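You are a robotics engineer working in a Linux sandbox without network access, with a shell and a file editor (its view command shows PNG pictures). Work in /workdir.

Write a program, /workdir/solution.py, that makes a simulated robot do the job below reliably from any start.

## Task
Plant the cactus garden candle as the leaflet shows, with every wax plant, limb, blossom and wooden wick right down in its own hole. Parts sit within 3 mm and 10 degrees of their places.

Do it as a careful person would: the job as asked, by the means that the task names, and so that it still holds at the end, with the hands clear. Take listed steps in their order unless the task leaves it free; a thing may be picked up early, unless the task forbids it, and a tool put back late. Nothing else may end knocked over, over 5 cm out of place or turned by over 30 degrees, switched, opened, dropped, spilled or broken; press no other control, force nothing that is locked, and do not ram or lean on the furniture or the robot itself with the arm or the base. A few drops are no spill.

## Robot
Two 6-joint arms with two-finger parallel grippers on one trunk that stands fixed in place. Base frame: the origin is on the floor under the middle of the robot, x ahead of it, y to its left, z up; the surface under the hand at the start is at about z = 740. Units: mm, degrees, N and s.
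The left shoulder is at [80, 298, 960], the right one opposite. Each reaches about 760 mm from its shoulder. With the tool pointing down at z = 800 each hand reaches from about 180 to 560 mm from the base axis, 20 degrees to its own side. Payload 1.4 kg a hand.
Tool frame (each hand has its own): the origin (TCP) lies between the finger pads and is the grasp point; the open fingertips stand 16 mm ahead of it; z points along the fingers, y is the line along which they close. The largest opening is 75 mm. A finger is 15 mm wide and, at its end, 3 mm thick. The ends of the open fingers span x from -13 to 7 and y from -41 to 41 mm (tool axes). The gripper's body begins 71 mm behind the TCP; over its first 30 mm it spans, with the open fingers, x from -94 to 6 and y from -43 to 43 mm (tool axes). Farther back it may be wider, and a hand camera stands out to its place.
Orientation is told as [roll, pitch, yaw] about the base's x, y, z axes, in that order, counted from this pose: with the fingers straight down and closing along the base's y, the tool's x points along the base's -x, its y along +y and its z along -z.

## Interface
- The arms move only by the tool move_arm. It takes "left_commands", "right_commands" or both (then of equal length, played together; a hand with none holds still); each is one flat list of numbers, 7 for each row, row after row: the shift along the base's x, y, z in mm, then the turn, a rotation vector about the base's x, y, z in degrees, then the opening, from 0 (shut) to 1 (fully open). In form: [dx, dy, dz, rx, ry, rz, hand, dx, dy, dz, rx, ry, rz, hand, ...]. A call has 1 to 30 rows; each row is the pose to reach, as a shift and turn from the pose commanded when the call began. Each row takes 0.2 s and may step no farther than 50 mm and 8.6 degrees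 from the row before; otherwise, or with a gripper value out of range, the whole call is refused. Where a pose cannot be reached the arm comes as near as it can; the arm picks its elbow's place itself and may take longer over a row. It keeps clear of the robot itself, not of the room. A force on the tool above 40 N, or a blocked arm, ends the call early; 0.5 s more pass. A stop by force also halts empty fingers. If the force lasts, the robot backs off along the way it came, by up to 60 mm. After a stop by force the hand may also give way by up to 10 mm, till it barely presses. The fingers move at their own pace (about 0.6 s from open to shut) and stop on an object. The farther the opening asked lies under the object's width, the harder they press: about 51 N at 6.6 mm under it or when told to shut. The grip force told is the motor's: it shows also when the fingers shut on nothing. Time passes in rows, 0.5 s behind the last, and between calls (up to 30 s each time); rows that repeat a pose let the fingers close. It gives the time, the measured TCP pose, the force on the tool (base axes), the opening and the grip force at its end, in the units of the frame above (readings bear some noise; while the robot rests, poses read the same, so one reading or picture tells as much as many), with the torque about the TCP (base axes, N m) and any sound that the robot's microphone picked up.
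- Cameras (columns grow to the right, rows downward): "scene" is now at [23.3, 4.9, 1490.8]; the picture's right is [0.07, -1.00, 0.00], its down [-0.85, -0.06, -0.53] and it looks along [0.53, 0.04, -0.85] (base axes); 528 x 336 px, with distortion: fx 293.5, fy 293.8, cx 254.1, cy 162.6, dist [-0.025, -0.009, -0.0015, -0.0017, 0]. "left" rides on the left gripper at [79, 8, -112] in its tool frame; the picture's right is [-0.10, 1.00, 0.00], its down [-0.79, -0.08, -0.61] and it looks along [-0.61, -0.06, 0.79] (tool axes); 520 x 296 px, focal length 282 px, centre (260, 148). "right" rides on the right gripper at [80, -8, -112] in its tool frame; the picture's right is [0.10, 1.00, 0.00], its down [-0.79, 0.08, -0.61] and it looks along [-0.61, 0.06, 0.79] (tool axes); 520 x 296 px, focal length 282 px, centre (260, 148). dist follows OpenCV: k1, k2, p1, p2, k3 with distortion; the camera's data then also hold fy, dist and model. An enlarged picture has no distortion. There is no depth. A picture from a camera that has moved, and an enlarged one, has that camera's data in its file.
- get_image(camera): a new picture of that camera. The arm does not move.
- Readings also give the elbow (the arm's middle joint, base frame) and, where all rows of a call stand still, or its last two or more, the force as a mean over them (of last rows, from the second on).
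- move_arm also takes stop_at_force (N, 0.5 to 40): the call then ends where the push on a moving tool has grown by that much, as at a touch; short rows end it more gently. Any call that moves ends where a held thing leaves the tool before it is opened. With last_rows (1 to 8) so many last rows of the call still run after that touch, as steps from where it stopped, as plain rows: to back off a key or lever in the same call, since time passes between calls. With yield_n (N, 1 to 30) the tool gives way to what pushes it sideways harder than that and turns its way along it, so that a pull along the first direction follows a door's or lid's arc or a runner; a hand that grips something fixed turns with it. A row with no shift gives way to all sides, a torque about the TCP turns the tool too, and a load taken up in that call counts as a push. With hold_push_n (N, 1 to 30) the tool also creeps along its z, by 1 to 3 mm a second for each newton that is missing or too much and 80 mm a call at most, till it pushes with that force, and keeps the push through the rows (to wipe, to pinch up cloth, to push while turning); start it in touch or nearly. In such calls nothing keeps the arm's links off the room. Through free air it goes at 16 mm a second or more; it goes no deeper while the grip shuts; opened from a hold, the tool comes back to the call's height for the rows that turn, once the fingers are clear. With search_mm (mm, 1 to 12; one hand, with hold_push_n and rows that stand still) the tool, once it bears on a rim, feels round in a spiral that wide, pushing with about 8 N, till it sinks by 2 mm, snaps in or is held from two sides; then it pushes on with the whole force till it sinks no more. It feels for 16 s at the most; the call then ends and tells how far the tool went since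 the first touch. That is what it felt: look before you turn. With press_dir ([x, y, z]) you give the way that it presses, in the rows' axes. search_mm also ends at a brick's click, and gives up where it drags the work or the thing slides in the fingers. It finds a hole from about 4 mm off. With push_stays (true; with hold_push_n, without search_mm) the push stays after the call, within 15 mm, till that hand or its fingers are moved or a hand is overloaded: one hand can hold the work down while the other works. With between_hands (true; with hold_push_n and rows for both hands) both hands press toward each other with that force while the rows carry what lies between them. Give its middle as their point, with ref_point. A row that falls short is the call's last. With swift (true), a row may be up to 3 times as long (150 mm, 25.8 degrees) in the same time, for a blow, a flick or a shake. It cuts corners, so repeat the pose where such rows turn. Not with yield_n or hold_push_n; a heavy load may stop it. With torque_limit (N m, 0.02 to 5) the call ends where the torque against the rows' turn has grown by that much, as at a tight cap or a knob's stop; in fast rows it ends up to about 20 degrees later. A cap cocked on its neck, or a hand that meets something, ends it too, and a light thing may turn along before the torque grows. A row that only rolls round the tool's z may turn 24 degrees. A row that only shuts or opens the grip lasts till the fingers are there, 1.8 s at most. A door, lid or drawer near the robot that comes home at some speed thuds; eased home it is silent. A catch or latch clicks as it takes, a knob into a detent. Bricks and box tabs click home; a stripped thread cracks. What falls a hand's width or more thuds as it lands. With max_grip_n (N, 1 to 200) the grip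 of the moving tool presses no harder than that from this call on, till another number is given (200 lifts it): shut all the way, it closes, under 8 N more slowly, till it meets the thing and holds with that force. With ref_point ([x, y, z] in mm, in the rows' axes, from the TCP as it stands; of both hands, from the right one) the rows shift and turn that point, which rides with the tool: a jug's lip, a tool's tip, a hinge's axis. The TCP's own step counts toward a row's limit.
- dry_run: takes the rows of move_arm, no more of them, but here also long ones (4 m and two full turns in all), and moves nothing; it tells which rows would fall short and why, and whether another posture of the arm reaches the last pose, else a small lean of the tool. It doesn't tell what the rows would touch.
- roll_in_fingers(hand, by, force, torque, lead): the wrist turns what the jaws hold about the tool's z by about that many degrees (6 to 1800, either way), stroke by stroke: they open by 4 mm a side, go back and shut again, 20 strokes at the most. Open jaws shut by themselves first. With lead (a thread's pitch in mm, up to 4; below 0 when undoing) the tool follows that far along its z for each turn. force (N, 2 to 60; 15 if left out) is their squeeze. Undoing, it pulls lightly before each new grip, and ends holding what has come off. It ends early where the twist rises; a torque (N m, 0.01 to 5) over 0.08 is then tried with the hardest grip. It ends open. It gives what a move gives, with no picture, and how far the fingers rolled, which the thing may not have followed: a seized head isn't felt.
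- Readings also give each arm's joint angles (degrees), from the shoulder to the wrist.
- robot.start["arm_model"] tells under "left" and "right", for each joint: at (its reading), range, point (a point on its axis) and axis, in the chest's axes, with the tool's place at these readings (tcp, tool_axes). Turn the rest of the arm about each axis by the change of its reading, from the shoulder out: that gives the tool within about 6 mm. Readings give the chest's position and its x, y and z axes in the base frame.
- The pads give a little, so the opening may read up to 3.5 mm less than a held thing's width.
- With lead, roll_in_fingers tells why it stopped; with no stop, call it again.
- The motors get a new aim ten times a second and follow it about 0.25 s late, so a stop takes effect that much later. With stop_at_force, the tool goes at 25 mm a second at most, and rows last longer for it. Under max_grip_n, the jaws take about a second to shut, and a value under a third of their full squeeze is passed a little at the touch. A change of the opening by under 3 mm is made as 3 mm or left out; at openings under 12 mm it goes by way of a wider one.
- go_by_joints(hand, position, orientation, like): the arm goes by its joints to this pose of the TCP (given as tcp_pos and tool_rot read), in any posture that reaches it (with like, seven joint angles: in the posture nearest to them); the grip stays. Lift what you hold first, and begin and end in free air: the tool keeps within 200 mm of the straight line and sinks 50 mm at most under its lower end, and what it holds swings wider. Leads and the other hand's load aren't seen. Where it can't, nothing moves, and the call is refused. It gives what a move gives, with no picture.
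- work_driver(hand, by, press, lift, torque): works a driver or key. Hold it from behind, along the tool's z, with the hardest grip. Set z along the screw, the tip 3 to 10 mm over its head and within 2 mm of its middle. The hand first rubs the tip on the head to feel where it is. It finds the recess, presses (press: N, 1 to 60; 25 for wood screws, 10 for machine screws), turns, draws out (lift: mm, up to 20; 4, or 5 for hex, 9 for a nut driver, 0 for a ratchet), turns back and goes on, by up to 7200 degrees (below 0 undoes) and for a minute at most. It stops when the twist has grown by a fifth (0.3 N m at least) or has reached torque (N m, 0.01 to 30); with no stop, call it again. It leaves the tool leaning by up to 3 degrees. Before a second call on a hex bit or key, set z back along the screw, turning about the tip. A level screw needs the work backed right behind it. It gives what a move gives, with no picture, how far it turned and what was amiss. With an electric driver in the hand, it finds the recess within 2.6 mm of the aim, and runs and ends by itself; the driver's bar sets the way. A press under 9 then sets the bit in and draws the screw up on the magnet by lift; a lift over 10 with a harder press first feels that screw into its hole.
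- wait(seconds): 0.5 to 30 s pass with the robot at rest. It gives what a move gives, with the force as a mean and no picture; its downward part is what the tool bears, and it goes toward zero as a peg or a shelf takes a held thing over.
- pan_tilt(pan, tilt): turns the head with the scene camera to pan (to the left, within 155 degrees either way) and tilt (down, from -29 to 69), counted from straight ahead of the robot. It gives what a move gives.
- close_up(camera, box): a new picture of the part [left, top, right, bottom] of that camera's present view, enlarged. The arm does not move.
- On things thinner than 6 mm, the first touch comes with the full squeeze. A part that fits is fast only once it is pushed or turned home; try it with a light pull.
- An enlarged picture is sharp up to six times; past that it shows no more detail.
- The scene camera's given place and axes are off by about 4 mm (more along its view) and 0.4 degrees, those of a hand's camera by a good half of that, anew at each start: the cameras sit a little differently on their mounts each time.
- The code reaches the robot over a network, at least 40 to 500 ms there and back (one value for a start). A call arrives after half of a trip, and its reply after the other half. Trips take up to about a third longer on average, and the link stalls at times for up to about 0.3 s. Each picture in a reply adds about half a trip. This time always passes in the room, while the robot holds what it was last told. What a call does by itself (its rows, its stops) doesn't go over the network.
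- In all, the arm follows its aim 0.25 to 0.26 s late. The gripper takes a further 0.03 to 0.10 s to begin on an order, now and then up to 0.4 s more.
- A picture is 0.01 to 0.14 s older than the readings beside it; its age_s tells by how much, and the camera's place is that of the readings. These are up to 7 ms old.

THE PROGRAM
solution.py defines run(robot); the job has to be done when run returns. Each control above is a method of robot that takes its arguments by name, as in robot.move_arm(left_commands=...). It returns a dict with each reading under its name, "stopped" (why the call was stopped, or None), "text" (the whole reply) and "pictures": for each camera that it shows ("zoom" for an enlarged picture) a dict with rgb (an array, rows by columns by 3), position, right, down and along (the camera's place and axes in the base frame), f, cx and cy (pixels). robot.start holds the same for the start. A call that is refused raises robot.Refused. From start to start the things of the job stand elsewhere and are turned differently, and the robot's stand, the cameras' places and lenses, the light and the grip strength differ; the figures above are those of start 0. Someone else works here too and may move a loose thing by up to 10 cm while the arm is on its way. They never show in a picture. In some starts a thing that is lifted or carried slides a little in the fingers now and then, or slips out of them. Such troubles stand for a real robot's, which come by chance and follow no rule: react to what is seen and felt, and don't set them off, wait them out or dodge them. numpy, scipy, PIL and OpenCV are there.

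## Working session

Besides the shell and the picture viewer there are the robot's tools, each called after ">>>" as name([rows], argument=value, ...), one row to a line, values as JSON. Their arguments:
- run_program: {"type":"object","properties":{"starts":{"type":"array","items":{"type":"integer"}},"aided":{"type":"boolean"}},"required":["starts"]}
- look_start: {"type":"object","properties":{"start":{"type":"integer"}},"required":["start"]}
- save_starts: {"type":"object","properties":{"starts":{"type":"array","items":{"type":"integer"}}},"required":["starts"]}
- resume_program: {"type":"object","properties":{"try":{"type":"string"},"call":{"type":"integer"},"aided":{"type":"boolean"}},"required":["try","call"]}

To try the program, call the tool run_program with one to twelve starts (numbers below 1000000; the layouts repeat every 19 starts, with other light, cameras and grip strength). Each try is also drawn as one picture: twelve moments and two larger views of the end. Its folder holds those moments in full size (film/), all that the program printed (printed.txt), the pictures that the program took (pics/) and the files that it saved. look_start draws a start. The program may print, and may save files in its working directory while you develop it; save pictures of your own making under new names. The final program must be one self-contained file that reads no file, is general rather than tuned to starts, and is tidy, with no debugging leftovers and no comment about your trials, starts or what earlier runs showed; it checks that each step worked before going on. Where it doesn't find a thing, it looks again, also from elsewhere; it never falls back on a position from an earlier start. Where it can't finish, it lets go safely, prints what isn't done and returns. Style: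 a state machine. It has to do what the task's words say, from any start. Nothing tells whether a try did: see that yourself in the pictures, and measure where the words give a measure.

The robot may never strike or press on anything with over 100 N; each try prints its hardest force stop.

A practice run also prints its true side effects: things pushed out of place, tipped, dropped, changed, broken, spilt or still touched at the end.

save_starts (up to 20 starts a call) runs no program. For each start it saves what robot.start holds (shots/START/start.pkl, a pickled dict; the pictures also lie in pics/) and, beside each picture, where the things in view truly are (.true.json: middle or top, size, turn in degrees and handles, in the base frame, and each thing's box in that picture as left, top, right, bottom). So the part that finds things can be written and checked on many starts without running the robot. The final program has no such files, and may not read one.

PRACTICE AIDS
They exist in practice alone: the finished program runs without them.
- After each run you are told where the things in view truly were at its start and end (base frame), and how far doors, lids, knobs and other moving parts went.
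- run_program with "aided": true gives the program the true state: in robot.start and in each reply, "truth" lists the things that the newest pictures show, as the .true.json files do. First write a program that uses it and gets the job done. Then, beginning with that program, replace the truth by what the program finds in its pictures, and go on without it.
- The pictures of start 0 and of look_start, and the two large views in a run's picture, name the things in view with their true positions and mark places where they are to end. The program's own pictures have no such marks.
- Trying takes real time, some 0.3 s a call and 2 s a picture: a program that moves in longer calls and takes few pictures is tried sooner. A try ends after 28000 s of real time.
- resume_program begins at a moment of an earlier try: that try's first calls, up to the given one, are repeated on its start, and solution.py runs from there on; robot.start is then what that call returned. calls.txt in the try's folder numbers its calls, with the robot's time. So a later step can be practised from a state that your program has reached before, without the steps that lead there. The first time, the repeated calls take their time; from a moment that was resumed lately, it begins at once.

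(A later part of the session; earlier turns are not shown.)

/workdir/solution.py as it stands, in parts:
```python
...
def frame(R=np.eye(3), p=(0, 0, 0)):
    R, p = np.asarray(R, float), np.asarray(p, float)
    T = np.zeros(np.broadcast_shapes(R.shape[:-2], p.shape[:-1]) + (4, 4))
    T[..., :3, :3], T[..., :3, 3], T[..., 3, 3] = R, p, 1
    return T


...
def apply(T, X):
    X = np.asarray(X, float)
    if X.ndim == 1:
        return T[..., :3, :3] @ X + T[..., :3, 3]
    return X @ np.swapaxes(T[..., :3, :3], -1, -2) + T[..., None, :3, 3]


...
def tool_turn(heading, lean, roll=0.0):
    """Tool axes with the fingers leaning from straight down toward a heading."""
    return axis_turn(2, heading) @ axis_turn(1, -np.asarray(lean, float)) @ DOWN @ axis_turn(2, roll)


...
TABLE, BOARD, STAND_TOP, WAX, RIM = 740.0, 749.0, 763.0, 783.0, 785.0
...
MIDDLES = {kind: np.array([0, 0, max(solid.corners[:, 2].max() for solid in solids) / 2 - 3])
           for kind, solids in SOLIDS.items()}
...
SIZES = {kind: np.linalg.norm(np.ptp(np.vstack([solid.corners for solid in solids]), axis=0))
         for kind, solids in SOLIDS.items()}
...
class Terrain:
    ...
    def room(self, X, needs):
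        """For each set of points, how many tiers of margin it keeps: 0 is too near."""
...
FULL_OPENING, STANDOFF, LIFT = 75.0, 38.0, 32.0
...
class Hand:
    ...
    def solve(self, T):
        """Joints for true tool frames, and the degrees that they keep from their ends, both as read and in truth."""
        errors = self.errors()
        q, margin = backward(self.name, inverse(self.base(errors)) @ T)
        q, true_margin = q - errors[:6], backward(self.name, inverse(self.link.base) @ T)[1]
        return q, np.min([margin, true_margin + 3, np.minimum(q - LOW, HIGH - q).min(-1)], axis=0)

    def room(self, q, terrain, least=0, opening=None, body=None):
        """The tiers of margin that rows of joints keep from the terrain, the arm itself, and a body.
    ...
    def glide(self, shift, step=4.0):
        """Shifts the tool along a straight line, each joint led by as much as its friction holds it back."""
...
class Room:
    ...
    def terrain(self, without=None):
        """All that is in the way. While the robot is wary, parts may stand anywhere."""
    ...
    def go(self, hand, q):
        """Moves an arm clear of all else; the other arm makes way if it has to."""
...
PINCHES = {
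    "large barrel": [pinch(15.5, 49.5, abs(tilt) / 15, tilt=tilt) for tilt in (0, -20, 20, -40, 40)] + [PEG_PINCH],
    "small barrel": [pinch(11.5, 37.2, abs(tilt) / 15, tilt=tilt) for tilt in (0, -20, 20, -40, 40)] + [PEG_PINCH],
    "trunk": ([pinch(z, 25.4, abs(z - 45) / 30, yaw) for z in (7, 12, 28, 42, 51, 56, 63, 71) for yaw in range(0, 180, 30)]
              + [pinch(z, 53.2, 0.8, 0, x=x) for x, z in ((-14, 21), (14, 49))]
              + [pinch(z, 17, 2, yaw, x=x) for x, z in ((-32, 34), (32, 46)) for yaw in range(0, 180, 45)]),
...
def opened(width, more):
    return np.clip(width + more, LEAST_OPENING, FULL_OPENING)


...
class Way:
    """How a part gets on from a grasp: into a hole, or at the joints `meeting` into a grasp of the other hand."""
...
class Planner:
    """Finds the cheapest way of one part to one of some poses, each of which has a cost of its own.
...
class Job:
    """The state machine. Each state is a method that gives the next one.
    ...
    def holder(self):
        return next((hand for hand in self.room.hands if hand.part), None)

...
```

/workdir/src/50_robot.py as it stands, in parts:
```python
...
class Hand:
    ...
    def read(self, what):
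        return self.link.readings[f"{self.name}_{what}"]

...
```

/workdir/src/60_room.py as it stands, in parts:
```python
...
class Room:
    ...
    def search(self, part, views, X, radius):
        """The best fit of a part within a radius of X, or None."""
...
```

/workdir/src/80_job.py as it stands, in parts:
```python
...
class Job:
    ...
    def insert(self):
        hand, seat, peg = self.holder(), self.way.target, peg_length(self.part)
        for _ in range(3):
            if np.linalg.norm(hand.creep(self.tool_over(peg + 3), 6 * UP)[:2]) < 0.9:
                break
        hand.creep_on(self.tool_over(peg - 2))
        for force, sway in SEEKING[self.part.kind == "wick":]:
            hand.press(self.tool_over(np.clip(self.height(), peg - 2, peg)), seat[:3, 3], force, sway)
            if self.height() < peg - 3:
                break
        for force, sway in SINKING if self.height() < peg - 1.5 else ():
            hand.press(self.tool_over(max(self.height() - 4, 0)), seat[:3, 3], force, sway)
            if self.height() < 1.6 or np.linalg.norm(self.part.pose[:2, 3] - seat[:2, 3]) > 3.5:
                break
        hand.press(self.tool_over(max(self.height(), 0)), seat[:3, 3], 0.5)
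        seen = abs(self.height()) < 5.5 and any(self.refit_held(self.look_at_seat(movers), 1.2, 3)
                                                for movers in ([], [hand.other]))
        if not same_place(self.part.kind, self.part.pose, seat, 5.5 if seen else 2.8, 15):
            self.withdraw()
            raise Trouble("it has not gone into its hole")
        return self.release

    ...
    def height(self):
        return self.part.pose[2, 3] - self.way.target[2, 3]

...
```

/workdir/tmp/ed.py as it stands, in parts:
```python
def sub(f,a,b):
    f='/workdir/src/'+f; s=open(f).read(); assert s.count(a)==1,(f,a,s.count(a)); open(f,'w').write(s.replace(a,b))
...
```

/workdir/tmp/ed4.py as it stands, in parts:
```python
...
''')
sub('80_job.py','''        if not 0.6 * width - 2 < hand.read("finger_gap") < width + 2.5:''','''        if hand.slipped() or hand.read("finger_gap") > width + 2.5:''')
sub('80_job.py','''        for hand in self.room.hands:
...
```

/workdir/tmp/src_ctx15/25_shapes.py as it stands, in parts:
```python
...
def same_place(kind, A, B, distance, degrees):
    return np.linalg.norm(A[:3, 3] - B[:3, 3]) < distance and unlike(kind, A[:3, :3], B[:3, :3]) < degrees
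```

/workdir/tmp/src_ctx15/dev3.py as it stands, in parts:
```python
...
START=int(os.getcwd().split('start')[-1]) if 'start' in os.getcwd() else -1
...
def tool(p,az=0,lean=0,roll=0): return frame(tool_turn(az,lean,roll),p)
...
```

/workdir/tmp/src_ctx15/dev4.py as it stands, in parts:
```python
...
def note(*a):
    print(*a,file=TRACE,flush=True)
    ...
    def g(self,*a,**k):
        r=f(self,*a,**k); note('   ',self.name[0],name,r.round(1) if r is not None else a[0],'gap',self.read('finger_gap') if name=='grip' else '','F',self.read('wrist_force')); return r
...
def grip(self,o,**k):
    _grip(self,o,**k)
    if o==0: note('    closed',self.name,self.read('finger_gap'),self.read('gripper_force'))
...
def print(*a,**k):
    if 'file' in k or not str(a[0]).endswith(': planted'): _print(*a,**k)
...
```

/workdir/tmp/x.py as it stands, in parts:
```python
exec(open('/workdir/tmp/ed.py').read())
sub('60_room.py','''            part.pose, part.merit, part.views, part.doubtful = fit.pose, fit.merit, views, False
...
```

```bash
cd /workdir; cat > tmp/s2.py <<'E'
import re,glob,numpy as np
for f in sorted(glob.glob('runs/0[3-9]*/trace.txt')):
    n=int(f[5:8])
    if n<38: continue
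    blocks=re.split(r'\n(?=\w+ @)',open(f).read()); part=''
    for i,b in enumerate(blocks):
        if b.startswith('pick'): part=re.search(r'cpu\d+ (.*) (left|right) cost',b)[1]
        if b.startswith('insert'):
            P=re.findall(r'press ([\d.]+) ([\d.]+) part at \[(.*?)\]',b); R=re.findall(r'refit#(\d+) .*? (True|False)( FAR)? agree ([\d.]+) clash ([\d.]+) spill ([\d.]+)',b)
            if not P: continue
            v=np.array(P[-1][2].split(),float); bad='not gone' in b; nxt=blocks[i+1] if i+1<len(blocks) else ''
            unseen=R and R[-1][1]=='False'
            if bad or 'TROUBLE' in nxt or (unseen and np.linalg.norm(v)>2):
                print(f[5:-10],b.split()[1],part,v,len(P),[(r[1][0],r[3],r[4],r[5]) for r in R],'MISS' if bad else 'released '+('NOTSIT' if 'TROUBLE' in nxt else 'ok'))
E
python tmp/s2.py | sed "s/'//g" | cut -c1-170
```

```text
038_start58 @988 white pale rosette [ 0.2 -0.   0.2] 4 [(T, 0.12, 0.00, 0.00)] MISS
038_start58 @1018 white pale rosette [ 2.6  0.6 11.9] 5 [] MISS
038_start58 @1101 green arm [1.1 2.1 1.6] 3 [(T, 0.14, 0.00, 0.00)] MISS
038_start58 @1153 green arm [1.2 1.2 1.2] 6 [(T, 0.08, 0.00, 0.01)] released NOTSIT
038_start58 @1486 green arm [-4.6 -1.9 -4.3] 4 [(T, 0.08, 0.00, 0.00)] MISS
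038_start58 @1520 green arm [-2.1  0.6  0.6] 5 [(T, 0.28, 0.00, 0.00)] released NOTSIT
038_start58 @1962 yellow blossom [ 0.3 -0.2  0.8] 3 [(T, 0.12, 0.02, 0.00)] released NOTSIT
038_start60 @1232 yellow blossom [0.8 0.5 1.1] 3 [(F, 0.01, 0.02, 0.00), (F, 0.01, 0.02, 0.00)] released NOTSIT
038_start60 @1307 pink blossom [-0.2  1.1  0.9] 3 [(F, 0.04, 0.01, 0.00), (F, 0.00, 0.04, 0.00)] released NOTSIT
038_start62 @1122 yellow blossom [-0.5  0.5 -0.1] 3 [(F, 0.03, 0.02, 0.00), (T, 0.07, 0.00, 0.00)] released NOTSIT
038_start62 @1498 pink blossom [-0.6  0.6  0.7] 3 [(T, 0.16, 0.00, 0.00)] released NOTSIT
038_start63 @1474 yellow blossom [-0.2 -0.2  0.8] 3 [(F, 0.06, 0.02, 0.00), (T, 0.09, 0.02, 0.00)] MISS
038_start63 @1501 yellow blossom [-0.   0.4  1.1] 3 [(F, 0.06, 0.02, 0.00), (T, 0.14, 0.02, 0.00)] MISS
038_start65 @1299 pink blossom [0.3 0.5 2.1] 6 [(T, 0.04, 0.00, 0.00)] released NOTSIT
038_start67 @1147 yellow blossom [-0.1  0.9  1.1] 3 [(T, 0.13, 0.00, 0.00)] released NOTSIT
038_start67 @1221 pink blossom [ 0.2 -0.3  0.8] 3 [(T, 0.09, 0.00, 0.00)] MISS
038_start67 @1243 pink blossom [ 1.5 -0.6  1.3] 3 [(T, 0.12, 0.00, 0.00)] MISS
038_start70 @976 green arm [1.5 2.  0.2] 3 [(F, 0.02, 0.00, 0.00), (F, 0.02, 0.00, 0.00)] released ok
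038_start70 @1234 yellow blossom [ 0.3 -2.   0.7] 3 [(F, 0.01, 0.02, 0.00), (F, 0.02, 0.02, 0.00)] released NOTSIT
038_start70 @1316 pink blossom [0.5 0.7 2.8] 6 [(F, 0.06, 0.01, 0.00), (F, 0.04, 0.01, 0.00)] MISS
038_start70 @1352 pink blossom [ 0.4 -1.2  2.2] 6 [(T, 0.09, 0.00, 0.00)] released NOTSIT
038_start72 @1235 lime small pad [-0.5  0.6  9.2] 5 [] MISS
038_start72 @1369 pink blossom [ 0.  -1.1  0.6] 3 [(T, 0.06, 0.00, 0.00)] released NOTSIT
038_start75 @1281 yellow blossom [-0.3  0.5 -0.6] 3 [(F, 0.02, 0.01, 0.00), (F, 0.01, 0.01, 0.00)] released NOTSIT
039_start91 @426 green trunk [ 0.8 -0.3 10. ] 5 [] MISS
039_start91 @1437 lime small pad [2.6 2.2 6.8] 9 [] MISS
039_start91 @1615 pink blossom [ 0.9 -2.   2.2] 6 [(F, 0.03, 0.00, 0.00), (F, 0.00, 0.00, 0.00)] released ok
044_start101 @1088 white pale rosette [ 0.2  0.  10.5] 5 [] MISS
044_start101 @1111 white pale rosette [0.2 1.6 1.7] 3 [(F, 0.03, 0.00, 0.00), (F, 0.04, 0.00, 0.01)] released ok
044_start101 @1608 orange blossom [ 1.9 -0.8  1.9] 3 [(F, 0.01, 0.00, 0.00), (F, 0.02, 0.00, 0.00)] released ok
044_start83 @415 green trunk [ 0.   0.  -0.3] 3 [(T, 0.46, 0.00, 0.00)] released NOTSIT
044_start85 @912 green arm [1.5 0.6 1.6] 3 [(F, 0.02, 0.00, 0.00), (F, 0.01, 0.00, 0.00)] released ok
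044_start87 @1151 lime small pad [-0.1  0.8 10.6] 5 [] MISS
044_start92 @1157 lime small pad [3.3 0.4 5.2] 8 [(T, 0.28, 0.00, 0.02)] MISS
044_start93 @648 teal small barrel [ 1.1 -0.5  4.7] 9 [(T, 0.45, 0.03, 0.09)] MISS
044_start93 @671 teal small barrel [-0.8  0.2  7.8] 5 [] MISS
044_start93 @691 teal small barrel [ 0.2 -0.4  8. ] 5 [] MISS
044_start93 @723 teal small barrel [0.6 0.5 6.7] 9 [] MISS
046_start103 @1387 pink blossom [1.4 0.3 1.9] 7 [(F, 0.00, 0.00, 0.00), (F, 0.00, 0.00, 0.00)] released ok
046_start104 @893 green arm [1.3 1.7 0.3] 3 [(F, 0.02, 0.00, 0.00), (F, 0.03, 0.00, 0.00)] released ok
046_start105 @1141 yellow blossom [1. 2. 0.] 3 [(F, 0.01, 0.00, 0.00), (F, 0.04, 0.00, 0.00)] released ok
046_start95 @1327 orange blossom [ 0.6 -0.8  4.2] 6 [(F, 0.01, 0.00, 0.00), (F, 0.00, 0.00, 0.00)] MISS
046_start99 @1024 green arm [-1.  -1.2  1.4] 3 [(F, 0.02, 0.00, 0.00), (F, 0.02, 0.00, 0.00)] released ok
046_start99 @1355 orange blossom [-0.5 -0.5  5.6] 6 [] MISS
054_start106 @1024 green arm [1.3 1.7 1.8] 5 [(T, 0.08, 0.00, 0.00)] MISS
054_start107 @827 white pale rosette [1.3 0.8 3.6] 7 [(T, 0.21, 0.00, 0.01)] MISS
054_start110 @454 green large barrel [-0.1 -1.6  9.5] 5 [] MISS
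054_start110 @1155 teal small barrel [ 0.8 -1.9  7.9] 5 [] MISS
054_start110 @2010 green arm [3.2 3.1 4.7] 7 [(T, 0.08, 0.00, 0.00)] MISS
054_start110 @2037 green arm [0.5 1.8 6.1] 6 [] MISS
054_start112 @627 green plump rosette [ 4.5  0.  -0.7] 5 [(T, 0.34, 0.00, 0.00)] released NOTSIT
054_start113 @1257 lime small pad [-2.1 -5.4  1.6] 3 [(T, 0.19, 0.00, 0.03)] MISS
054_start113 @1500 orange blossom [-0.4 -0.7 10.6] 5 [] MISS
064_start110 @830 red rose [-0.6 -0.9  7.7] 5 [] MISS
064_start110 @1047 green arm [-1.6  1.3  1.6] 4 [(F, 0.04, 0.00, 0.00), (F, 0.03, 0.01, 0.00)] released ok
064_start115 @1017 green arm [-0.1  1.5  1.5] 3 [(F, 0.04, 0.00, 0.00), (F, 0.04, 0.00, 0.00)] released ok
064_start115 @1322 yellow blossom [1.  0.7 0.1] 4 [(T, 0.41, 0.00, 0.00)] released NOTSIT
066_start129 @1280 lime small pad [1.5 1.6 6.4] 8 [] MISS
066_start129 @1409 lime small pad [-0.2  4.1  4.4] 5 [(T, 0.09, 0.00, 0.00)] MISS
066_start133 @1245 lime small pad [ 2.6 -3.   0.4] 3 [(F, 0.03, 0.00, 0.00), (F, 0.03, 0.00, 0.00)] MISS
```

```bash
cd /workdir; grep -h -B1 SHOWTEST runs/066_*/trace.txt | grep -v "^--" | paste - - | sed -E 's/.*refit#[0-9]+ //; s/moved.*SHOWTEST.*\] (True|it is not seen in the fingers)//' | awk '{a=$0; sub(/.*agree /,"",a); split(a,x," "); m=x[1]-2.5*x[3]-0.5*x[5]; printf "%.2f %s %s %s\n", m,$2,$(NF-3),$(NF-1)}' | sort -n | awk '{printf "%s | ",$0} NR%6==0{print ""}'
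```

```text
0.03 trunk 5.0 43 | 0.14 arm 1.8 1 | 0.20 small 1.0 4 | 0.21 arm 1.3 1 | 0.23 blossom 9.4 78 | 0.24 small 3.1 3 | 
0.27 arm 2.2 1 | 0.28 small 1.0 5 | 0.29 small 0.2 3 | 0.31 arm 2.8 2 | 0.31 blossom 2.4 2 | 0.32 small 4.3 4 | 
0.33 arm 0.1 2 | 0.33 blossom 4.3 2 | 0.33 small 0.6 4 | 0.34 blossom 5.2 51 | 0.34 rose 2.9 1 | 0.35 pale 1.2 12 | 
0.35 pale 3.1 6 | 0.35 pale 6.7 44 | 0.35 small 4.0 13 | 0.36 plump 0.9 3 | 0.37 arm 0.6 1 | 0.37 small 0.8 6 | 
0.37 wick 1.8 4 | 0.37 wick 4.1 2 | 0.38 rose 0.4 2 | 0.38 small 9.5 23 | 0.39 arm 2.8 1 | 0.39 blossom 1.4 5 | 
0.39 plump 3.1 1 | 0.39 wick 1.7 3 | 0.40 rose 1.6 2 | 0.41 blossom 2.9 1 | 0.41 leafy 1.3 5 | 0.43 blossom 2.0 7 | 
0.43 small 1.8 2 | 0.44 small 1.5 5 | 0.44 small 6.8 18 | 0.45 rose 0.2 2 | 0.45 small 0.3 1 | 0.45 small 1.1 4 | 
0.47 plump 3.0 1 | 0.47 wick 1.5 7 | 0.48 pale 0.4 4 | 0.49 leafy 1.0 3 | 0.51 small 1.6 4 | 0.52 plump 2.6 1 | 
0.52 trunk 1.5 2 | 0.52 wick 1.9 6 | 0.53 small 1.3 2 | 0.55 small 1.7 3 | 0.56 small 4.2 4 | 0.57 blossom 1.3 8 | 
0.60 large 1.0 2 | 0.62 small 1.5 8 | 0.65 pale 1.2 13 | 0.71 trunk 0.8 1 | 
```

```bash
cd /workdir; python - <<'E'
exec(open('/workdir/tmp/ed.py').read())
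sub('80_job.py','''        if not same_place(self.part.kind, self.part.pose, seat, 5.5 if seen else 2.8, 15):''','''        if abs(self.height()) > (5 if seen else 2.5) or not same_place(self.part.kind, self.part.pose, seat, 6, 15):''')
E
cat src/dev5.py; grep -A14 "^pick.*arm" runs/066_start130/trace.txt | grep -B8 "not closed" | cut -c1-200; grep -A14 "^pick.*arm" runs/066_start133/trace.txt | grep -B8 "not closed" | cut -c1-200
```

```text
# ---- experiment: pads only, truth logged
GRIP_FORCE=20.0 if START%19 not in (0,16) else 36.0
_goals=leaflet_goals
def leaflet_goals(): return [g for g in _goals() if 'pad' in g.name or 'trunk' in g.name]
def true_of(link,part):
    T=[t for t in getattr(link,'truth',[]) if KIND.get(t['name'])==(part.kind,part.colour)]
    if not T or part.pose is None: return None
    return min(T,key=lambda t:np.linalg.norm(np.array(t['centre'])-C0-box_centre(part)))
def told(part):
    R=part.pose[:3,:3]; return 'belief %s yaw %.0f tilt %.0f'%(box_centre(part).round(1),np.degrees(np.arctan2(R[1,0],R[0,0])),np.degrees(np.arccos(R[2,2].clip(-1,1))))
def tell(link,part,tag):
    t=true_of(link,part)
    if t and part.kind=='small pad': note('     TRUE',tag,told(part),'true',np.array(t['centre'])-C0,'yaw',t['yaw'],'tilt',t['tilt'])
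_refit2=Room.refit
def refit(self,part,views,*a,**k):
    tell(self.link,part,'pre'); ok=_refit2(self,part,views,*a,**k); tell(self.link,part,'post')
    if views:
        f='fits/%03d.pkl'%(len(FITS)-1); F=pickle.load(open(f,'rb')); F['true']=true_of(self.link,part); F['C0']=C0; pickle.dump(F,open(f,'wb'))
    return ok
Room.refit=refit
_press2=Hand.press
def press(self,*a,**k):
    _press2(self,*a,**k)
    if self.part: tell(self.link,self.part,'press')
Hand.press=press
_stock=Job.take_stock
def take_stock(self):
    r=self.room
    if START%19==8 and self.goals[0].part and not hasattr(r,'pushed'):
        r.pushed=True; back=frame(axis_turn(2,2.0),[12,-5,0]); r.link.base=back@r.link.base; r.leaflet=[(s,back@T) for s,T in r.leaflet]; r.terrains={}
        for c in (r.head,*r.hands): c.calibration.sightings=[(a,v,apply(back,X),s) for a,v,X,s in c.calibration.sightings]
        note('FAKE PUSH')
    return _stock(self)
Job.take_stock=take_stock
pick @991 t1383 cpu132 green arm right cost 1.8 lean 53 w 17 at [  11. -384.  757.] tilt 0
    r creep [-0.1  0.7 -0.2] gap  F [-1.1, 0.0, 0.3]
   refit#72 green arm True agree 0.77 clash 0.00 spill 0.00 moved [0.1 0.  0.1] [ 0.1 -0.3  0.3] r(2.0)[0.4 1.7] s(1.0)[ 0.2 -0.1]
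    r creep [-1.6  0.7 -0.7] gap  F [-2.3, 1.4, 0.6]
    r creep [ 0.4 -1.2  0.6] gap  F [-0.5, 0.2, 0.5]
    closed right 0.0 0.1
   TROUBLE the fingers have not closed on it
--
pick @968 t1302 cpu128 green arm right cost 0.3 lean 45 w 17 at [   8. -309.  757.] tilt 0
    r creep [-0.3 -0.3  0.7] gap  F [-2.4, 0.1, 0.6]
   refit#77 green arm True agree 0.65 clash 0.00 spill 0.00 moved [0.  0.5 0.4] [ 0.2  0.3 -0.2] r(0.4)[0.  0.3] s(1.0)[0.1 0.1]
    r creep [-0.1  0.7 -1.9] gap  F [-1.7, 0.1, 0.6]
    r creep [ 0.7 -0.6  1.4] gap  F [-1.5, 0.1, 0.8]
    r creep [-0.9 -0.5 -1.2] gap  F [-1.3, -0.5, 1.0]
    closed right 0.0 0.1
   TROUBLE the fingers have not closed on it
```

```bash
cd /workdir; grep -A22 "^pick @991" runs/066_start130/trace.txt | grep identify; grep -A22 "^pick @968" runs/066_start133/trace.txt | grep identify; cat > tmp/e3.py <<'E'
# experiment: drop flat parts by the trough and take them again with the odd pinches only
def STOP(job,name): return job.troubles>12
_goals=leaflet_goals
def leaflet_goals(): return [g for i,g in enumerate(_goals()) if 'pad' in g.name or i==3]
RNG=np.random.default_rng(START); DROPS={}; ODD=set()
_plan_on=Job.plan_on
def plan_on(self):
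    part,hand=self.part,self.holder(); n=DROPS.get(part,0)
    if n<(2 if part.kind=='small pad' else 1) and self.plans==0:
        DROPS[part]=n+1
        for _ in range(30):
            at=np.array([RNG.uniform(-68,-58) if RNG.random()<0.7 else RNG.uniform(-30,0),RNG.uniform(-100,100),0]); at[2]=RIM+SIZES[part.kind]/2+8
            R=tool_turn(*RNG.uniform((-40,10,-60),(40,50,60),(60,3)).T); tools=frame(R,at-R@apply(hand.hold,MIDDLES[part.kind]))
            q,m=hand.solve(tools); good=(m>10)&(hand.room(q,self.room.terrain(),3,body=[])>1)
            if good.any(): break
        self.room.go(hand,q[good][0]); hand.part=None; hand.grip(opened(hand.width,15)); hand.glide(-STANDOFF*hand.tool()[:3,2]); part.pose=None; ODD.add(part); note('   DROPPED',part,at.round())
        return self.take_stock
    ODD.discard(part)
    return _plan_on(self)
Job.plan_on=plan_on
_rest=Planner.from_rest; _rescue=Planner.rescue
def from_rest(self): return Way() if self.part in ODD else _rest(self)
def rescue(self):
    kind=self.part.kind
    if self.part in ODD:
        keep=PINCHES[kind]; PINCHES[kind]=[]
        try: w=_rescue(self)
        finally: PINCHES[kind]=keep
        note('   ODD',self.part,w.cost,w.width)
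        if w.hand: return w
    return _rescue(self)
Planner.from_rest=from_rest; Planner.rescue=rescue
_pl=Job.candidates
def candidates(self,goal):
    c=_pl(self,goal); return [p for p in c if p in ODD] or c
Job.candidates=candidates
E
sh build.sh src/dev3.py src/dev4.py tmp/e3.py; python -c "import ast;ast.parse(open('/workdir/solution.py').read())"
```

```text
   identify green [  11. -384.  770.] [('green arm', array([  -2.5, -387.6,  757.4]), array([-1.  ,  0.06,  0.  ]), np.float64(0.98))]
   identify green [   8. -309.  770.] [('green arm', array([  -5.5, -311.4,  757.5]), array([-0.96, -0.27, -0.  ]), np.float64(0.98))]
```

>>> run_program(starts=[1,2,4,5,8,10])

```text
start 1: the program ran to its end; ended at 1532 s after 1238 calls; force stops 0; side effects: none; picture: runs/067_start1/film.png
truly, at the start (base frame, mm): large barrel cactus middle [619.0, 114.0, 772.0], turned 89.0 degrees; tall cactus trunk middle [621.0, 225.0, 764.0], turned 0.0 degrees; small barrel cactus middle [590.0, 402.0, 759.0], turned 138.0 degrees; cactus arm middle [397.0, -313.0, 769.0], turned -81.0 degrees; cactus arm middle [603.0, -378.0, 769.0], turned -171.0 degrees; small cactus pad middle [558.0, 125.0, 774.0], turned -90.0 degrees; small cactus pad middle [558.0, 200.0, 774.0], turned -90.0 degrees; pink blossom middle [508.0, 231.0, 760.0], turned -109.0 degrees; orange blossom middle [519.0, -350.0, 760.0], turned 123.0 degrees; purple rosette middle [476.0, -218.0, 763.0], turned -139.0 degrees; green rosette middle [469.0, -71.0, 762.0], turned -157.0 degrees; red rosette middle [470.0, 315.0, 763.0], turned -23.0 degrees; blue rosette middle [458.0, 88.0, 762.0], turned -88.0 degrees; white rosette middle [493.0, 33.0, 762.0], turned -71.0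 degrees; wooden wick middle [463.0, -345.0, 769.0], turned -90.0 degrees; wooden wick middle [463.0, -420.0, 769.0], turned -90.0 degrees
truly, at the end (base frame, mm): large barrel cactus middle [619.0, 114.0, 772.0], turned 89.0 degrees; tall cactus trunk middle [621.0, 225.0, 764.0], turned 0.0 degrees; small barrel cactus middle [590.0, 402.0, 759.0], turned 138.0 degrees; large cactus pad middle [644.0, -164.0, 805.0], turned 88.0 degrees; cactus arm middle [397.0, -313.0, 769.0], turned -81.0 degrees; cactus arm middle [603.0, -378.0, 769.0], turned -171.0 degrees; small cactus pad middle [643.0, -182.0, 847.0], turned -92.0 degrees; small cactus pad middle [645.0, -145.0, 847.0], turned 84.0 degrees; pink blossom middle [508.0, 231.0, 760.0], turned -109.0 degrees; yellow blossom middle [558.0, -270.0, 765.0], turned -90.0 degrees; orange blossom middle [519.0, -350.0, 760.0], turned 123.0 degrees; purple rosette middle [476.0, -218.0, 763.0], turned -139.0 degrees; green rosette middle [456.0, -67.0, 760.0], turned -145.0 degrees; red rosette middle [470.0, 315.0, 763.0], turned -23.0 degrees; blue rosette middle [458.0, 88.0, 762.0], turned -88.0 degrees; white rosette middle [493.0, 33.0, 762.0], turned -71.0 degrees
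lime large pad pick the left arm did not get through: stopped in row 5 (left hand): the held thing left the to @ 326
brown wick pick the fingers have not closed on it @ 488
lime small pad pick the fingers have not closed on it @ 671
lime small pad pick the left arm did not get through: stopped in row 6 (left hand): the held thing left the to @ 703
lime small pad pick the fingers have not closed on it @ 746
lime small pad pick the fingers have not closed on it @ 779
lime small pad insert it has not gone into its hole @ 1122
planted 4 missing [] real 1286 cpu 220 mem 443

start 2: the program ran to its end; ended at 4380 s after 3272 calls; force stops 0; side effects: none; picture: runs/067_start2/film.png
truly, at the start (base frame, mm): large barrel cactus middle [553.0, 280.0, 777.0], turned -90.0 degrees; tall cactus trunk middle [553.0, 355.0, 802.0], turned 0.0 degrees; small barrel cactus middle [566.0, 470.0, 767.0], turned -132.0 degrees; large cactus pad middle [553.0, -120.0, 785.0], turned 0.0 degrees; cactus arm middle [604.0, -150.0, 769.0], turned 155.0 degrees; cactus arm middle [419.0, -113.0, 769.0], turned 134.0 degrees; small cactus pad middle [458.0, 275.0, 774.0], turned -90.0 degrees; small cactus pad middle [458.0, 350.0, 774.0], turned -90.0 degrees; pink blossom middle [413.0, 401.0, 760.0], turned -36.0 degrees; yellow blossom middle [415.0, -170.0, 760.0], turned 177.0 degrees; purple rosette middle [396.0, -53.0, 763.0], turned 121.0 degrees; green rosette middle [355.0, 379.0, 760.0], turned 18.0 degrees; red rosette middle [313.0, 475.0, 763.0], turned -75.0 degrees; blue rosette middle [301.0, 287.0, 762.0], turned 26.0 degrees; white rosette middle [289.0, -59.0, 753.0], turned 54.0 degrees; wooden wick middle [363.0, -195.0, 769.0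], turned -90.0 degrees
truly, at the end (base frame, mm): large barrel cactus middle [554.0, 280.0, 777.0], turned -90.0 degrees; tall cactus trunk middle [554.0, 355.0, 802.0], turned 0.0 degrees; small barrel cactus middle [567.0, 470.0, 767.0], turned -132.0 degrees; large cactus pad middle [545.0, -14.0, 805.0], turned 91.0 degrees; cactus arm middle [605.0, -150.0, 769.0], turned 155.0 degrees; cactus arm middle [420.0, -113.0, 769.0], turned 134.0 degrees; small cactus pad middle [546.0, -32.0, 847.0], turned -87.0 degrees; small cactus pad middle [545.0, 4.0, 847.0], turned 91.0 degrees; pink blossom middle [414.0, 401.0, 760.0], turned -36.0 degrees; yellow blossom middle [416.0, -170.0, 760.0], turned 176.0 degrees; orange blossom middle [509.0, -192.0, 760.0], turned 46.0 degrees; purple rosette middle [397.0, -53.0, 763.0], turned 121.0 degrees; green rosette middle [356.0, 378.0, 760.0], turned 17.0 degrees; red rosette middle [314.0, 475.0, 763.0], turned -75.0 degrees; blue rosette middle [302.0, 287.0, 762.0], turned 26.0 degrees; white rosette middle [289.0, -59.0, 753.0], turned 54.0 degrees
brown wick pick the left arm did not get through: stopped in row 1 (left hand): the held thing left the to @ 478
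brown wick pick the fingers have not closed on it @ 609
brown wick pick the fingers have not closed on it @ 827
brown wick pick the fingers have not closed on it @ 1031
brown wick pick the fingers have not closed on it @ 1266
brown wick pick the fingers have not closed on it @ 1304
brown wick pick the fingers have not closed on it @ 1772
brown wick pick the fingers have not closed on it @ 1996
brown wick pick the fingers have not closed on it @ 2068
brown wick hand_over the left arm did not get through: stopped in row 1 (right hand): the held thing left the t @ 2321
brown wick pick the fingers have not closed on it @ 2595
planted 3 missing ['brown wick'] real 2958 cpu 416 mem 513

start 4: the program ran to its end; ended at 1803 s after 1063 calls; force stops 0; side effects: garden wick1 is still touched; picture: runs/067_start4/film.png
truly, at the start (base frame, mm): large barrel cactus middle [553.0, 130.0, 777.0], turned -90.0 degrees; tall cactus trunk middle [518.0, 215.0, 764.0], turned 147.0 degrees; small barrel cactus middle [516.0, 338.0, 758.0], turned -34.0 degrees; large cactus pad middle [553.0, -270.0, 785.0], turned 0.0 degrees; cactus arm middle [600.0, -455.0, 769.0], turned -128.0 degrees; cactus arm middle [400.0, -415.0, 769.0], turned 53.0 degrees; small cactus pad middle [458.0, 125.0, 774.0], turned -90.0 degrees; small cactus pad middle [458.0, 200.0, 774.0], turned -90.0 degrees; pink blossom middle [434.0, 274.0, 760.0], turned 167.0 degrees; yellow blossom middle [486.0, -292.0, 760.0], turned 16.0 degrees; orange blossom middle [421.0, -363.0, 760.0], turned -57.0 degrees; purple rosette middle [363.0, -136.0, 763.0], turned -170.0 degrees; green rosette middle [323.0, 55.0, 762.0], turned -62.0 degrees; red rosette middle [606.0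, 268.0, 763.0], turned -10.0 degrees; blue rosette middle [306.0, 161.0, 762.0], turned 180.0 degrees; white rosette middle [618.0, -314.0, 753.0], turned -156.0 degrees
truly, at the end (base frame, mm): large barrel cactus middle [553.0, 130.0, 777.0], turned -90.0 degrees; tall cactus trunk middle [519.0, 215.0, 764.0], turned 147.0 degrees; large cactus pad middle [544.0, -164.0, 805.0], turned -88.0 degrees; cactus arm middle [400.0, -415.0, 769.0], turned 53.0 degrees; small cactus pad middle [458.0, 125.0, 774.0], turned -90.0 degrees; pink blossom middle [434.0, 274.0, 760.0], turned 167.0 degrees; orange blossom middle [421.0, -363.0, 760.0], turned -57.0 degrees; purple rosette middle [363.0, -136.0, 763.0], turned -170.0 degrees; green rosette middle [323.0, 55.0, 762.0], turned -62.0 degrees; blue rosette middle [306.0, 161.0, 762.0], turned 180.0 degrees; white rosette middle [618.0, -314.0, 753.0], turned -156.0 degrees; wooden wick middle [514.0, -14.0, 833.0], turned -91.0 degrees; wooden wick middle [513.0, -10.0, 784.0], turned -125.0 degrees; concrete trough middle [514.0, -70.0, 767.0], turned -90.0 degrees; beige work board middle [453.0, -70.0, 751.0], turned -90.0 degrees; cactus garden leaflet middle [774.0, -53.0, 873.0], turned -101.0 degrees
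brown wick pick the left arm did not get through: out of reach @ 437
brown wick pick it is not seen before the fingers @ 456
brown wick pick the fingers have not closed on it @ 686
brown wick pick the fingers have not closed on it @ 719
brown wick pick the fingers have not closed on it @ 751
brown wick pick the fingers have not closed on it @ 782
brown wick pick the left arm did not get through: stopped in row 4 (left hand): the held thing left the to @ 813
brown wick pick the left arm did not get through: stopped in row 4 (left hand): the held thing left the to @ 863
brown wick pick the fingers have not closed on it @ 884
brown wick pick the fingers have not closed on it @ 914
brown wick hand_over the right arm did not get through: stopped in row 11 (right hand): the held thing left the @ 954
brown wick insert it has not gone into its hole @ 1041
brown wick insert it has not gone into its hole @ 1063
planted 1 missing ['brown wick', 'lime small pad', 'lime small pad'] real 1493 cpu 222 mem 414

start 5: the program ran to its end; ended at 2177 s after 1382 calls; force stops 0; side effects: garden ear2 is still touched; picture: runs/067_start5/film.png
truly, at the start (base frame, mm): large barrel cactus middle [603.0, 280.0, 777.0], turned -90.0 degrees; tall cactus trunk middle [603.0, 355.0, 802.0], turned 0.0 degrees; small barrel cactus middle [697.0, 529.0, 758.0], turned 91.0 degrees; large cactus pad middle [603.0, -120.0, 785.0], turned 0.0 degrees; cactus arm middle [518.0, -219.0, 769.0], turned 130.0 degrees; cactus arm middle [660.0, -158.0, 769.0], turned 102.0 degrees; small cactus pad middle [508.0, 275.0, 774.0], turned -90.0 degrees; small cactus pad middle [508.0, 350.0, 774.0], turned -90.0 degrees; pink blossom middle [540.0, 388.0, 760.0],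 turned -13.0 degrees; yellow blossom middle [439.0, -78.0, 760.0], turned -12.0 degrees; orange blossom middle [515.0, -167.0, 760.0], turned 11.0 degrees; purple rosette middle [547.0, -284.0, 763.0], turned 151.0 degrees; green rosette middle [411.0, 95.0, 762.0], turned -33.0 degrees; red rosette middle [521.0, 484.0, 754.0], turned 134.0 degrees; blue rosette middle [417.0, 318.0, 762.0], turned 18.0 degrees; white rosette middle [383.0, -151.0, 762.0], turned -122.0 degrees
truly, at the end (base frame, mm): large barrel cactus middle [603.0, 280.0, 777.0], turned -90.0 degrees; large cactus pad middle [608.0, -13.0, 805.0], turned 92.0 degrees; cactus arm middle [518.0, -219.0, 769.0], turned 130.0 degrees; cactus arm middle [660.0, -158.0, 769.0], turned 102.0 degrees; small cactus pad middle [608.0, 6.0, 847.0], turned 90.0 degrees; small cactus pad middle [601.0, -31.0, 864.0], turned -81.0 degrees; yellow blossom middle [439.0, -78.0, 760.0], turned -12.0 degrees; orange blossom middle [515.0, -167.0, 760.0], turned 11.0 degrees; purple rosette middle [547.0, -284.0, 763.0], turned 151.0 degrees; green rosette middle [411.0, 95.0, 762.0], turned -33.0 degrees; blue rosette middle [417.0, 318.0, 762.0], turned 18.0 degrees; white rosette middle [383.0, -151.0, 762.0], turned -122.0 degrees; wooden wick middle [573.0, 135.0, 789.0], turned -90.0 degrees; wooden wick middle [413.0, -270.0, 769.0], turned -90.0 degrees; concrete trough middle [574.0, 80.0, 767.0], turned -87.0 degrees; beige work board middle [503.0, 80.0, 751.0], turned -90.0 degrees
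brown wick pick the fingers have not closed on it @ 427
brown wick pick the fingers have not closed on it @ 457
brown wick pick the fingers have not closed on it @ 493
brown wick pick the fingers have not closed on it @ 527
brown wick pick it is not seen before the fingers @ 554
brown wick insert it has not gone into its hole @ 662
brown wick insert it has not gone into its hole @ 689
brown wick insert it has not gone into its hole @ 716
lime small pad pick the fingers have not closed on it @ 876
lime small pad line_up the lime large pad is not seen @ 994
lime small pad release it is not seen to sit in its hole @ 1040
lime small pad line_up the lime large pad is not seen @ 1372
lime small pad line_up the lime large pad is not seen @ 1382
planted 2 missing ['lime small pad', 'lime small pad'] real 1771 cpu 233 mem 443

start 8: the program ran to its end; ended at 2454 s after 1661 calls; force stops 0; side effects: none; picture: runs/067_start8/film.png
truly, at the start (base frame, mm): large barrel cactus middle [693.0, 172.0, 763.0], turned 164.0 degrees; tall cactus trunk middle [363.0, 71.0, 762.0], turned 35.0 degrees; small barrel cactus middle [564.0, 207.0, 767.0], turned 12.0 degrees; large cactus pad middle [603.0, -220.0, 785.0], turned 0.0 degrees; cactus arm middle [593.0, -256.0, 769.0], turned 38.0 degrees; cactus arm middle [437.0, -416.0, 769.0], turned 116.0 degrees; small cactus pad middle [508.0, 175.0, 774.0], turned -90.0 degrees; small cactus pad middle [508.0, 250.0, 774.0], turned -90.0 degrees; pink blossom middle [473.0, 345.0, 760.0], turned 103.0 degrees; yellow blossom middle [450.0, -234.0, 760.0], turned -122.0 degrees; orange blossom middle [452.0, -286.0, 760.0], turned 171.0 degrees; purple rosette middle [649.0, -369.0, 763.0], turned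 -153.0 degrees; green rosette middle [634.0, 233.0, 760.0], turned -106.0 degrees; red rosette middle [443.0, 203.0, 763.0], turned 77.0 degrees; blue rosette middle [357.0, 236.0, 762.0], turned 30.0 degrees; white rosette middle [485.0, -413.0, 762.0], turned 11.0 degrees
truly, at the end (base frame, mm): large barrel cactus middle [693.0, 172.0, 763.0], turned 164.0 degrees; tall cactus trunk middle [365.0, 72.0, 762.0], turned 35.0 degrees; small barrel cactus middle [564.0, 207.0, 767.0], turned 12.0 degrees; large cactus pad middle [597.0, -114.0, 805.0], turned -90.0 degrees; cactus arm middle [594.0, -256.0, 769.0], turned 38.0 degrees; cactus arm middle [438.0, -416.0, 769.0], turned 116.0 degrees; small cactus pad middle [597.0, -132.0, 847.0], turned -91.0 degrees; small cactus pad middle [473.0, 13.0, 754.0], turned -117.0 degrees; pink blossom middle [473.0, 345.0, 760.0], turned 103.0 degrees; yellow blossom middle [451.0, -234.0, 760.0], turned -122.0 degrees; orange blossom middle [453.0, -286.0, 760.0], turned 171.0 degrees; purple rosette middle [650.0, -369.0, 763.0], turned -153.0 degrees; green rosette middle [634.0, 233.0, 760.0], turned -106.0 degrees; red rosette middle [443.0, 203.0, 763.0], turned 77.0 degrees; blue rosette middle [357.0, 236.0, 762.0], turned 30.0 degrees; white rosette middle [486.0, -413.0, 762.0], turned 11.0 degrees
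brown wick pick it is not seen before the fingers @ 415
brown wick hand_over the left arm did not get through: stopped in row 10 (left hand): the held thing left the t @ 485
brown wick pick the fingers have not closed on it @ 612
lime small pad pick the fingers have not closed on it @ 1029
lime small pad pick the fingers have not closed on it @ 1062
lime small pad pick the fingers have not closed on it @ 1094
lime small pad pick the fingers have not closed on it @ 1351
lime small pad pick the left arm did not get through: stopped in row 6 (left hand): the held thing left the to @ 1383
lime small pad pick the left arm did not get through: stopped in row 1 (left hand): the held thing left the to @ 1424
lime small pad pick the right arm did not get through: stopped in row 1 (right hand): the held thing left the  @ 1564
lime small pad pick the fingers have not closed on it @ 1594
lime small pad pick the fingers have not closed on it @ 1628
lime small pad pick the fingers have not closed on it @ 1661
planted 3 missing ['lime small pad'] real 1823 cpu 300 mem 497

start 10: the program ran to its end; ended at 2331 s after 1310 calls; force stops 0; side effects: none; picture: runs/067_start10/film.png
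truly, at the start (base frame, mm): large barrel cactus middle [653.0, 180.0, 777.0], turned -90.0 degrees; tall cactus trunk middle [698.0, 252.0, 762.0], turned -52.0 degrees; small barrel cactus middle [662.0, 387.0, 758.0], turned 106.0 degrees; large cactus pad middle [653.0, -220.0, 785.0], turned 0.0 degrees; cactus arm middle [560.0, -409.0, 757.0], turned 180.0 degrees; cactus arm middle [513.0, -118.0, 769.0], turned 5.0 degrees; small cactus pad middle [558.0, 175.0, 774.0], turned -90.0 degrees; small cactus pad middle [558.0, 250.0, 774.0], turned -90.0 degrees; pink blossom middle [512.0, 323.0, 760.0], turned 10.0 degrees; yellow blossom middle [518.0, -256.0, 760.0], turned 58.0 degrees; orange blossom middle [558.0, -295.0, 765.0], turned -90.0 degrees; purple rosette middle [384.0, -182.0, 754.0], turned -155.0 degrees; green rosette middle [429.0, 216.0, 762.0], turned -56.0 degrees; red rosette middle [439.0, -33.0, 763.0], turned -4.0 degrees; blue rosette middle [589.0, 331.0, 762.0], turned -81.0 degrees; white rosette middle [400.0, -273.0, 762.0], turned 19.0 degrees
truly, at the end (base frame, mm): large barrel cactus middle [653.0, 180.0, 777.0], turned -90.0 degrees; tall cactus trunk middle [699.0, 252.0, 762.0], turned -52.0 degrees; small barrel cactus middle [662.0, 387.0, 758.0], turned 106.0 degrees; large cactus pad middle [644.0, -114.0, 805.0], turned 90.0 degrees; cactus arm middle [560.0, -409.0, 758.0], turned 180.0 degrees; cactus arm middle [513.0, -118.0, 769.0], turned 5.0 degrees; small cactus pad middle [550.0, 3.0, 791.0], turned -173.0 degrees; small cactus pad middle [644.0, -96.0, 847.0], turned 90.0 degrees; pink blossom middle [512.0, 323.0, 760.0], turned 10.0 degrees; yellow blossom middle [518.0, -256.0, 760.0],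 turned 58.0 degrees; orange blossom middle [558.0, -295.0, 765.0], turned -90.0 degrees; purple rosette middle [384.0, -182.0, 754.0], turned -155.0 degrees; green rosette middle [429.0, 216.0, 762.0], turned -56.0 degrees; red rosette middle [439.0, -33.0, 763.0], turned -4.0 degrees; blue rosette middle [589.0, 331.0, 762.0], turned -81.0 degrees; white rosette middle [400.0, -273.0, 762.0], turned 19.0 degrees
lime large pad pick the left arm did not get through: stopped in row 8 (left hand): the held thing left the to @ 345
brown wick pick the right arm did not get through: stopped in row 3 (right hand): the held thing left the  @ 569
brown wick pick the fingers have not closed on it @ 618
brown wick pick the right arm did not get through: stopped in row 3 (right hand): the held thing left the  @ 679
brown wick pick it is not seen before the fingers @ 725
brown wick pick the left arm did not get through: stopped in row 1 (left hand): the held thing left the to @ 889
brown wick pick it is not seen before the fingers @ 909
brown wick pick the fingers have not closed on it @ 941
brown wick pick it is not seen before the fingers @ 968
brown wick pick the fingers have not closed on it @ 1000
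brown wick pick the fingers have not closed on it @ 1031
brown wick pick the fingers have not closed on it @ 1063
lime small pad pick the fingers have not closed on it @ 1310
planted 2 missing ['brown wick', 'lime small pad'] real 1650 cpu 247 mem 500
```

```bash
cd /workdir; ls; ls runs | tail -20; wc src/*.py; cat build.sh
```

```text
build.sh
mont.py
old
pics
runs
shots
show.py
solution.py
src
start0
tmp
065_start118
065_start119
065_start121
065_start122
065_start123
065_start126
066_start119
066_start129
066_start130
066_start131
066_start132
066_start133
066_start134
066_start135
067_start1
067_start10
067_start2
067_start4
067_start5
067_start8
    21    131    805 src/00_head.py
   122    643   4523 src/10_kin.py
    21    224   1571 src/20_board.py
   112    859   5804 src/25_shapes.py
    36    269   1771 src/26_gripper.py
   141    864   6834 src/28_terrain.py
   229   1511  11531 src/30_view.py
   426   3188  24328 src/35_fit.py
   423   2515  21450 src/50_robot.py
   391   2701  22668 src/60_room.py
   100    771   5269 src/65_grasps.py
   251   1767  15232 src/70_plan.py
    45    269   2146 src/75_goals.py
   316   1394  14189 src/80_job.py
    45    152   2263 src/dev1.py
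    33    112   1839 src/dev2.py
    51    223   3424 src/dev3.py
   124    570   8530 src/dev4.py
    36    131   1788 src/dev5.py
     5     17    121 src/head.py
   119    650   4461 src/kin.py
  3047  18961 160547 total
cd /workdir; cat src/[0-9]*.py "$@" > solution.py
```

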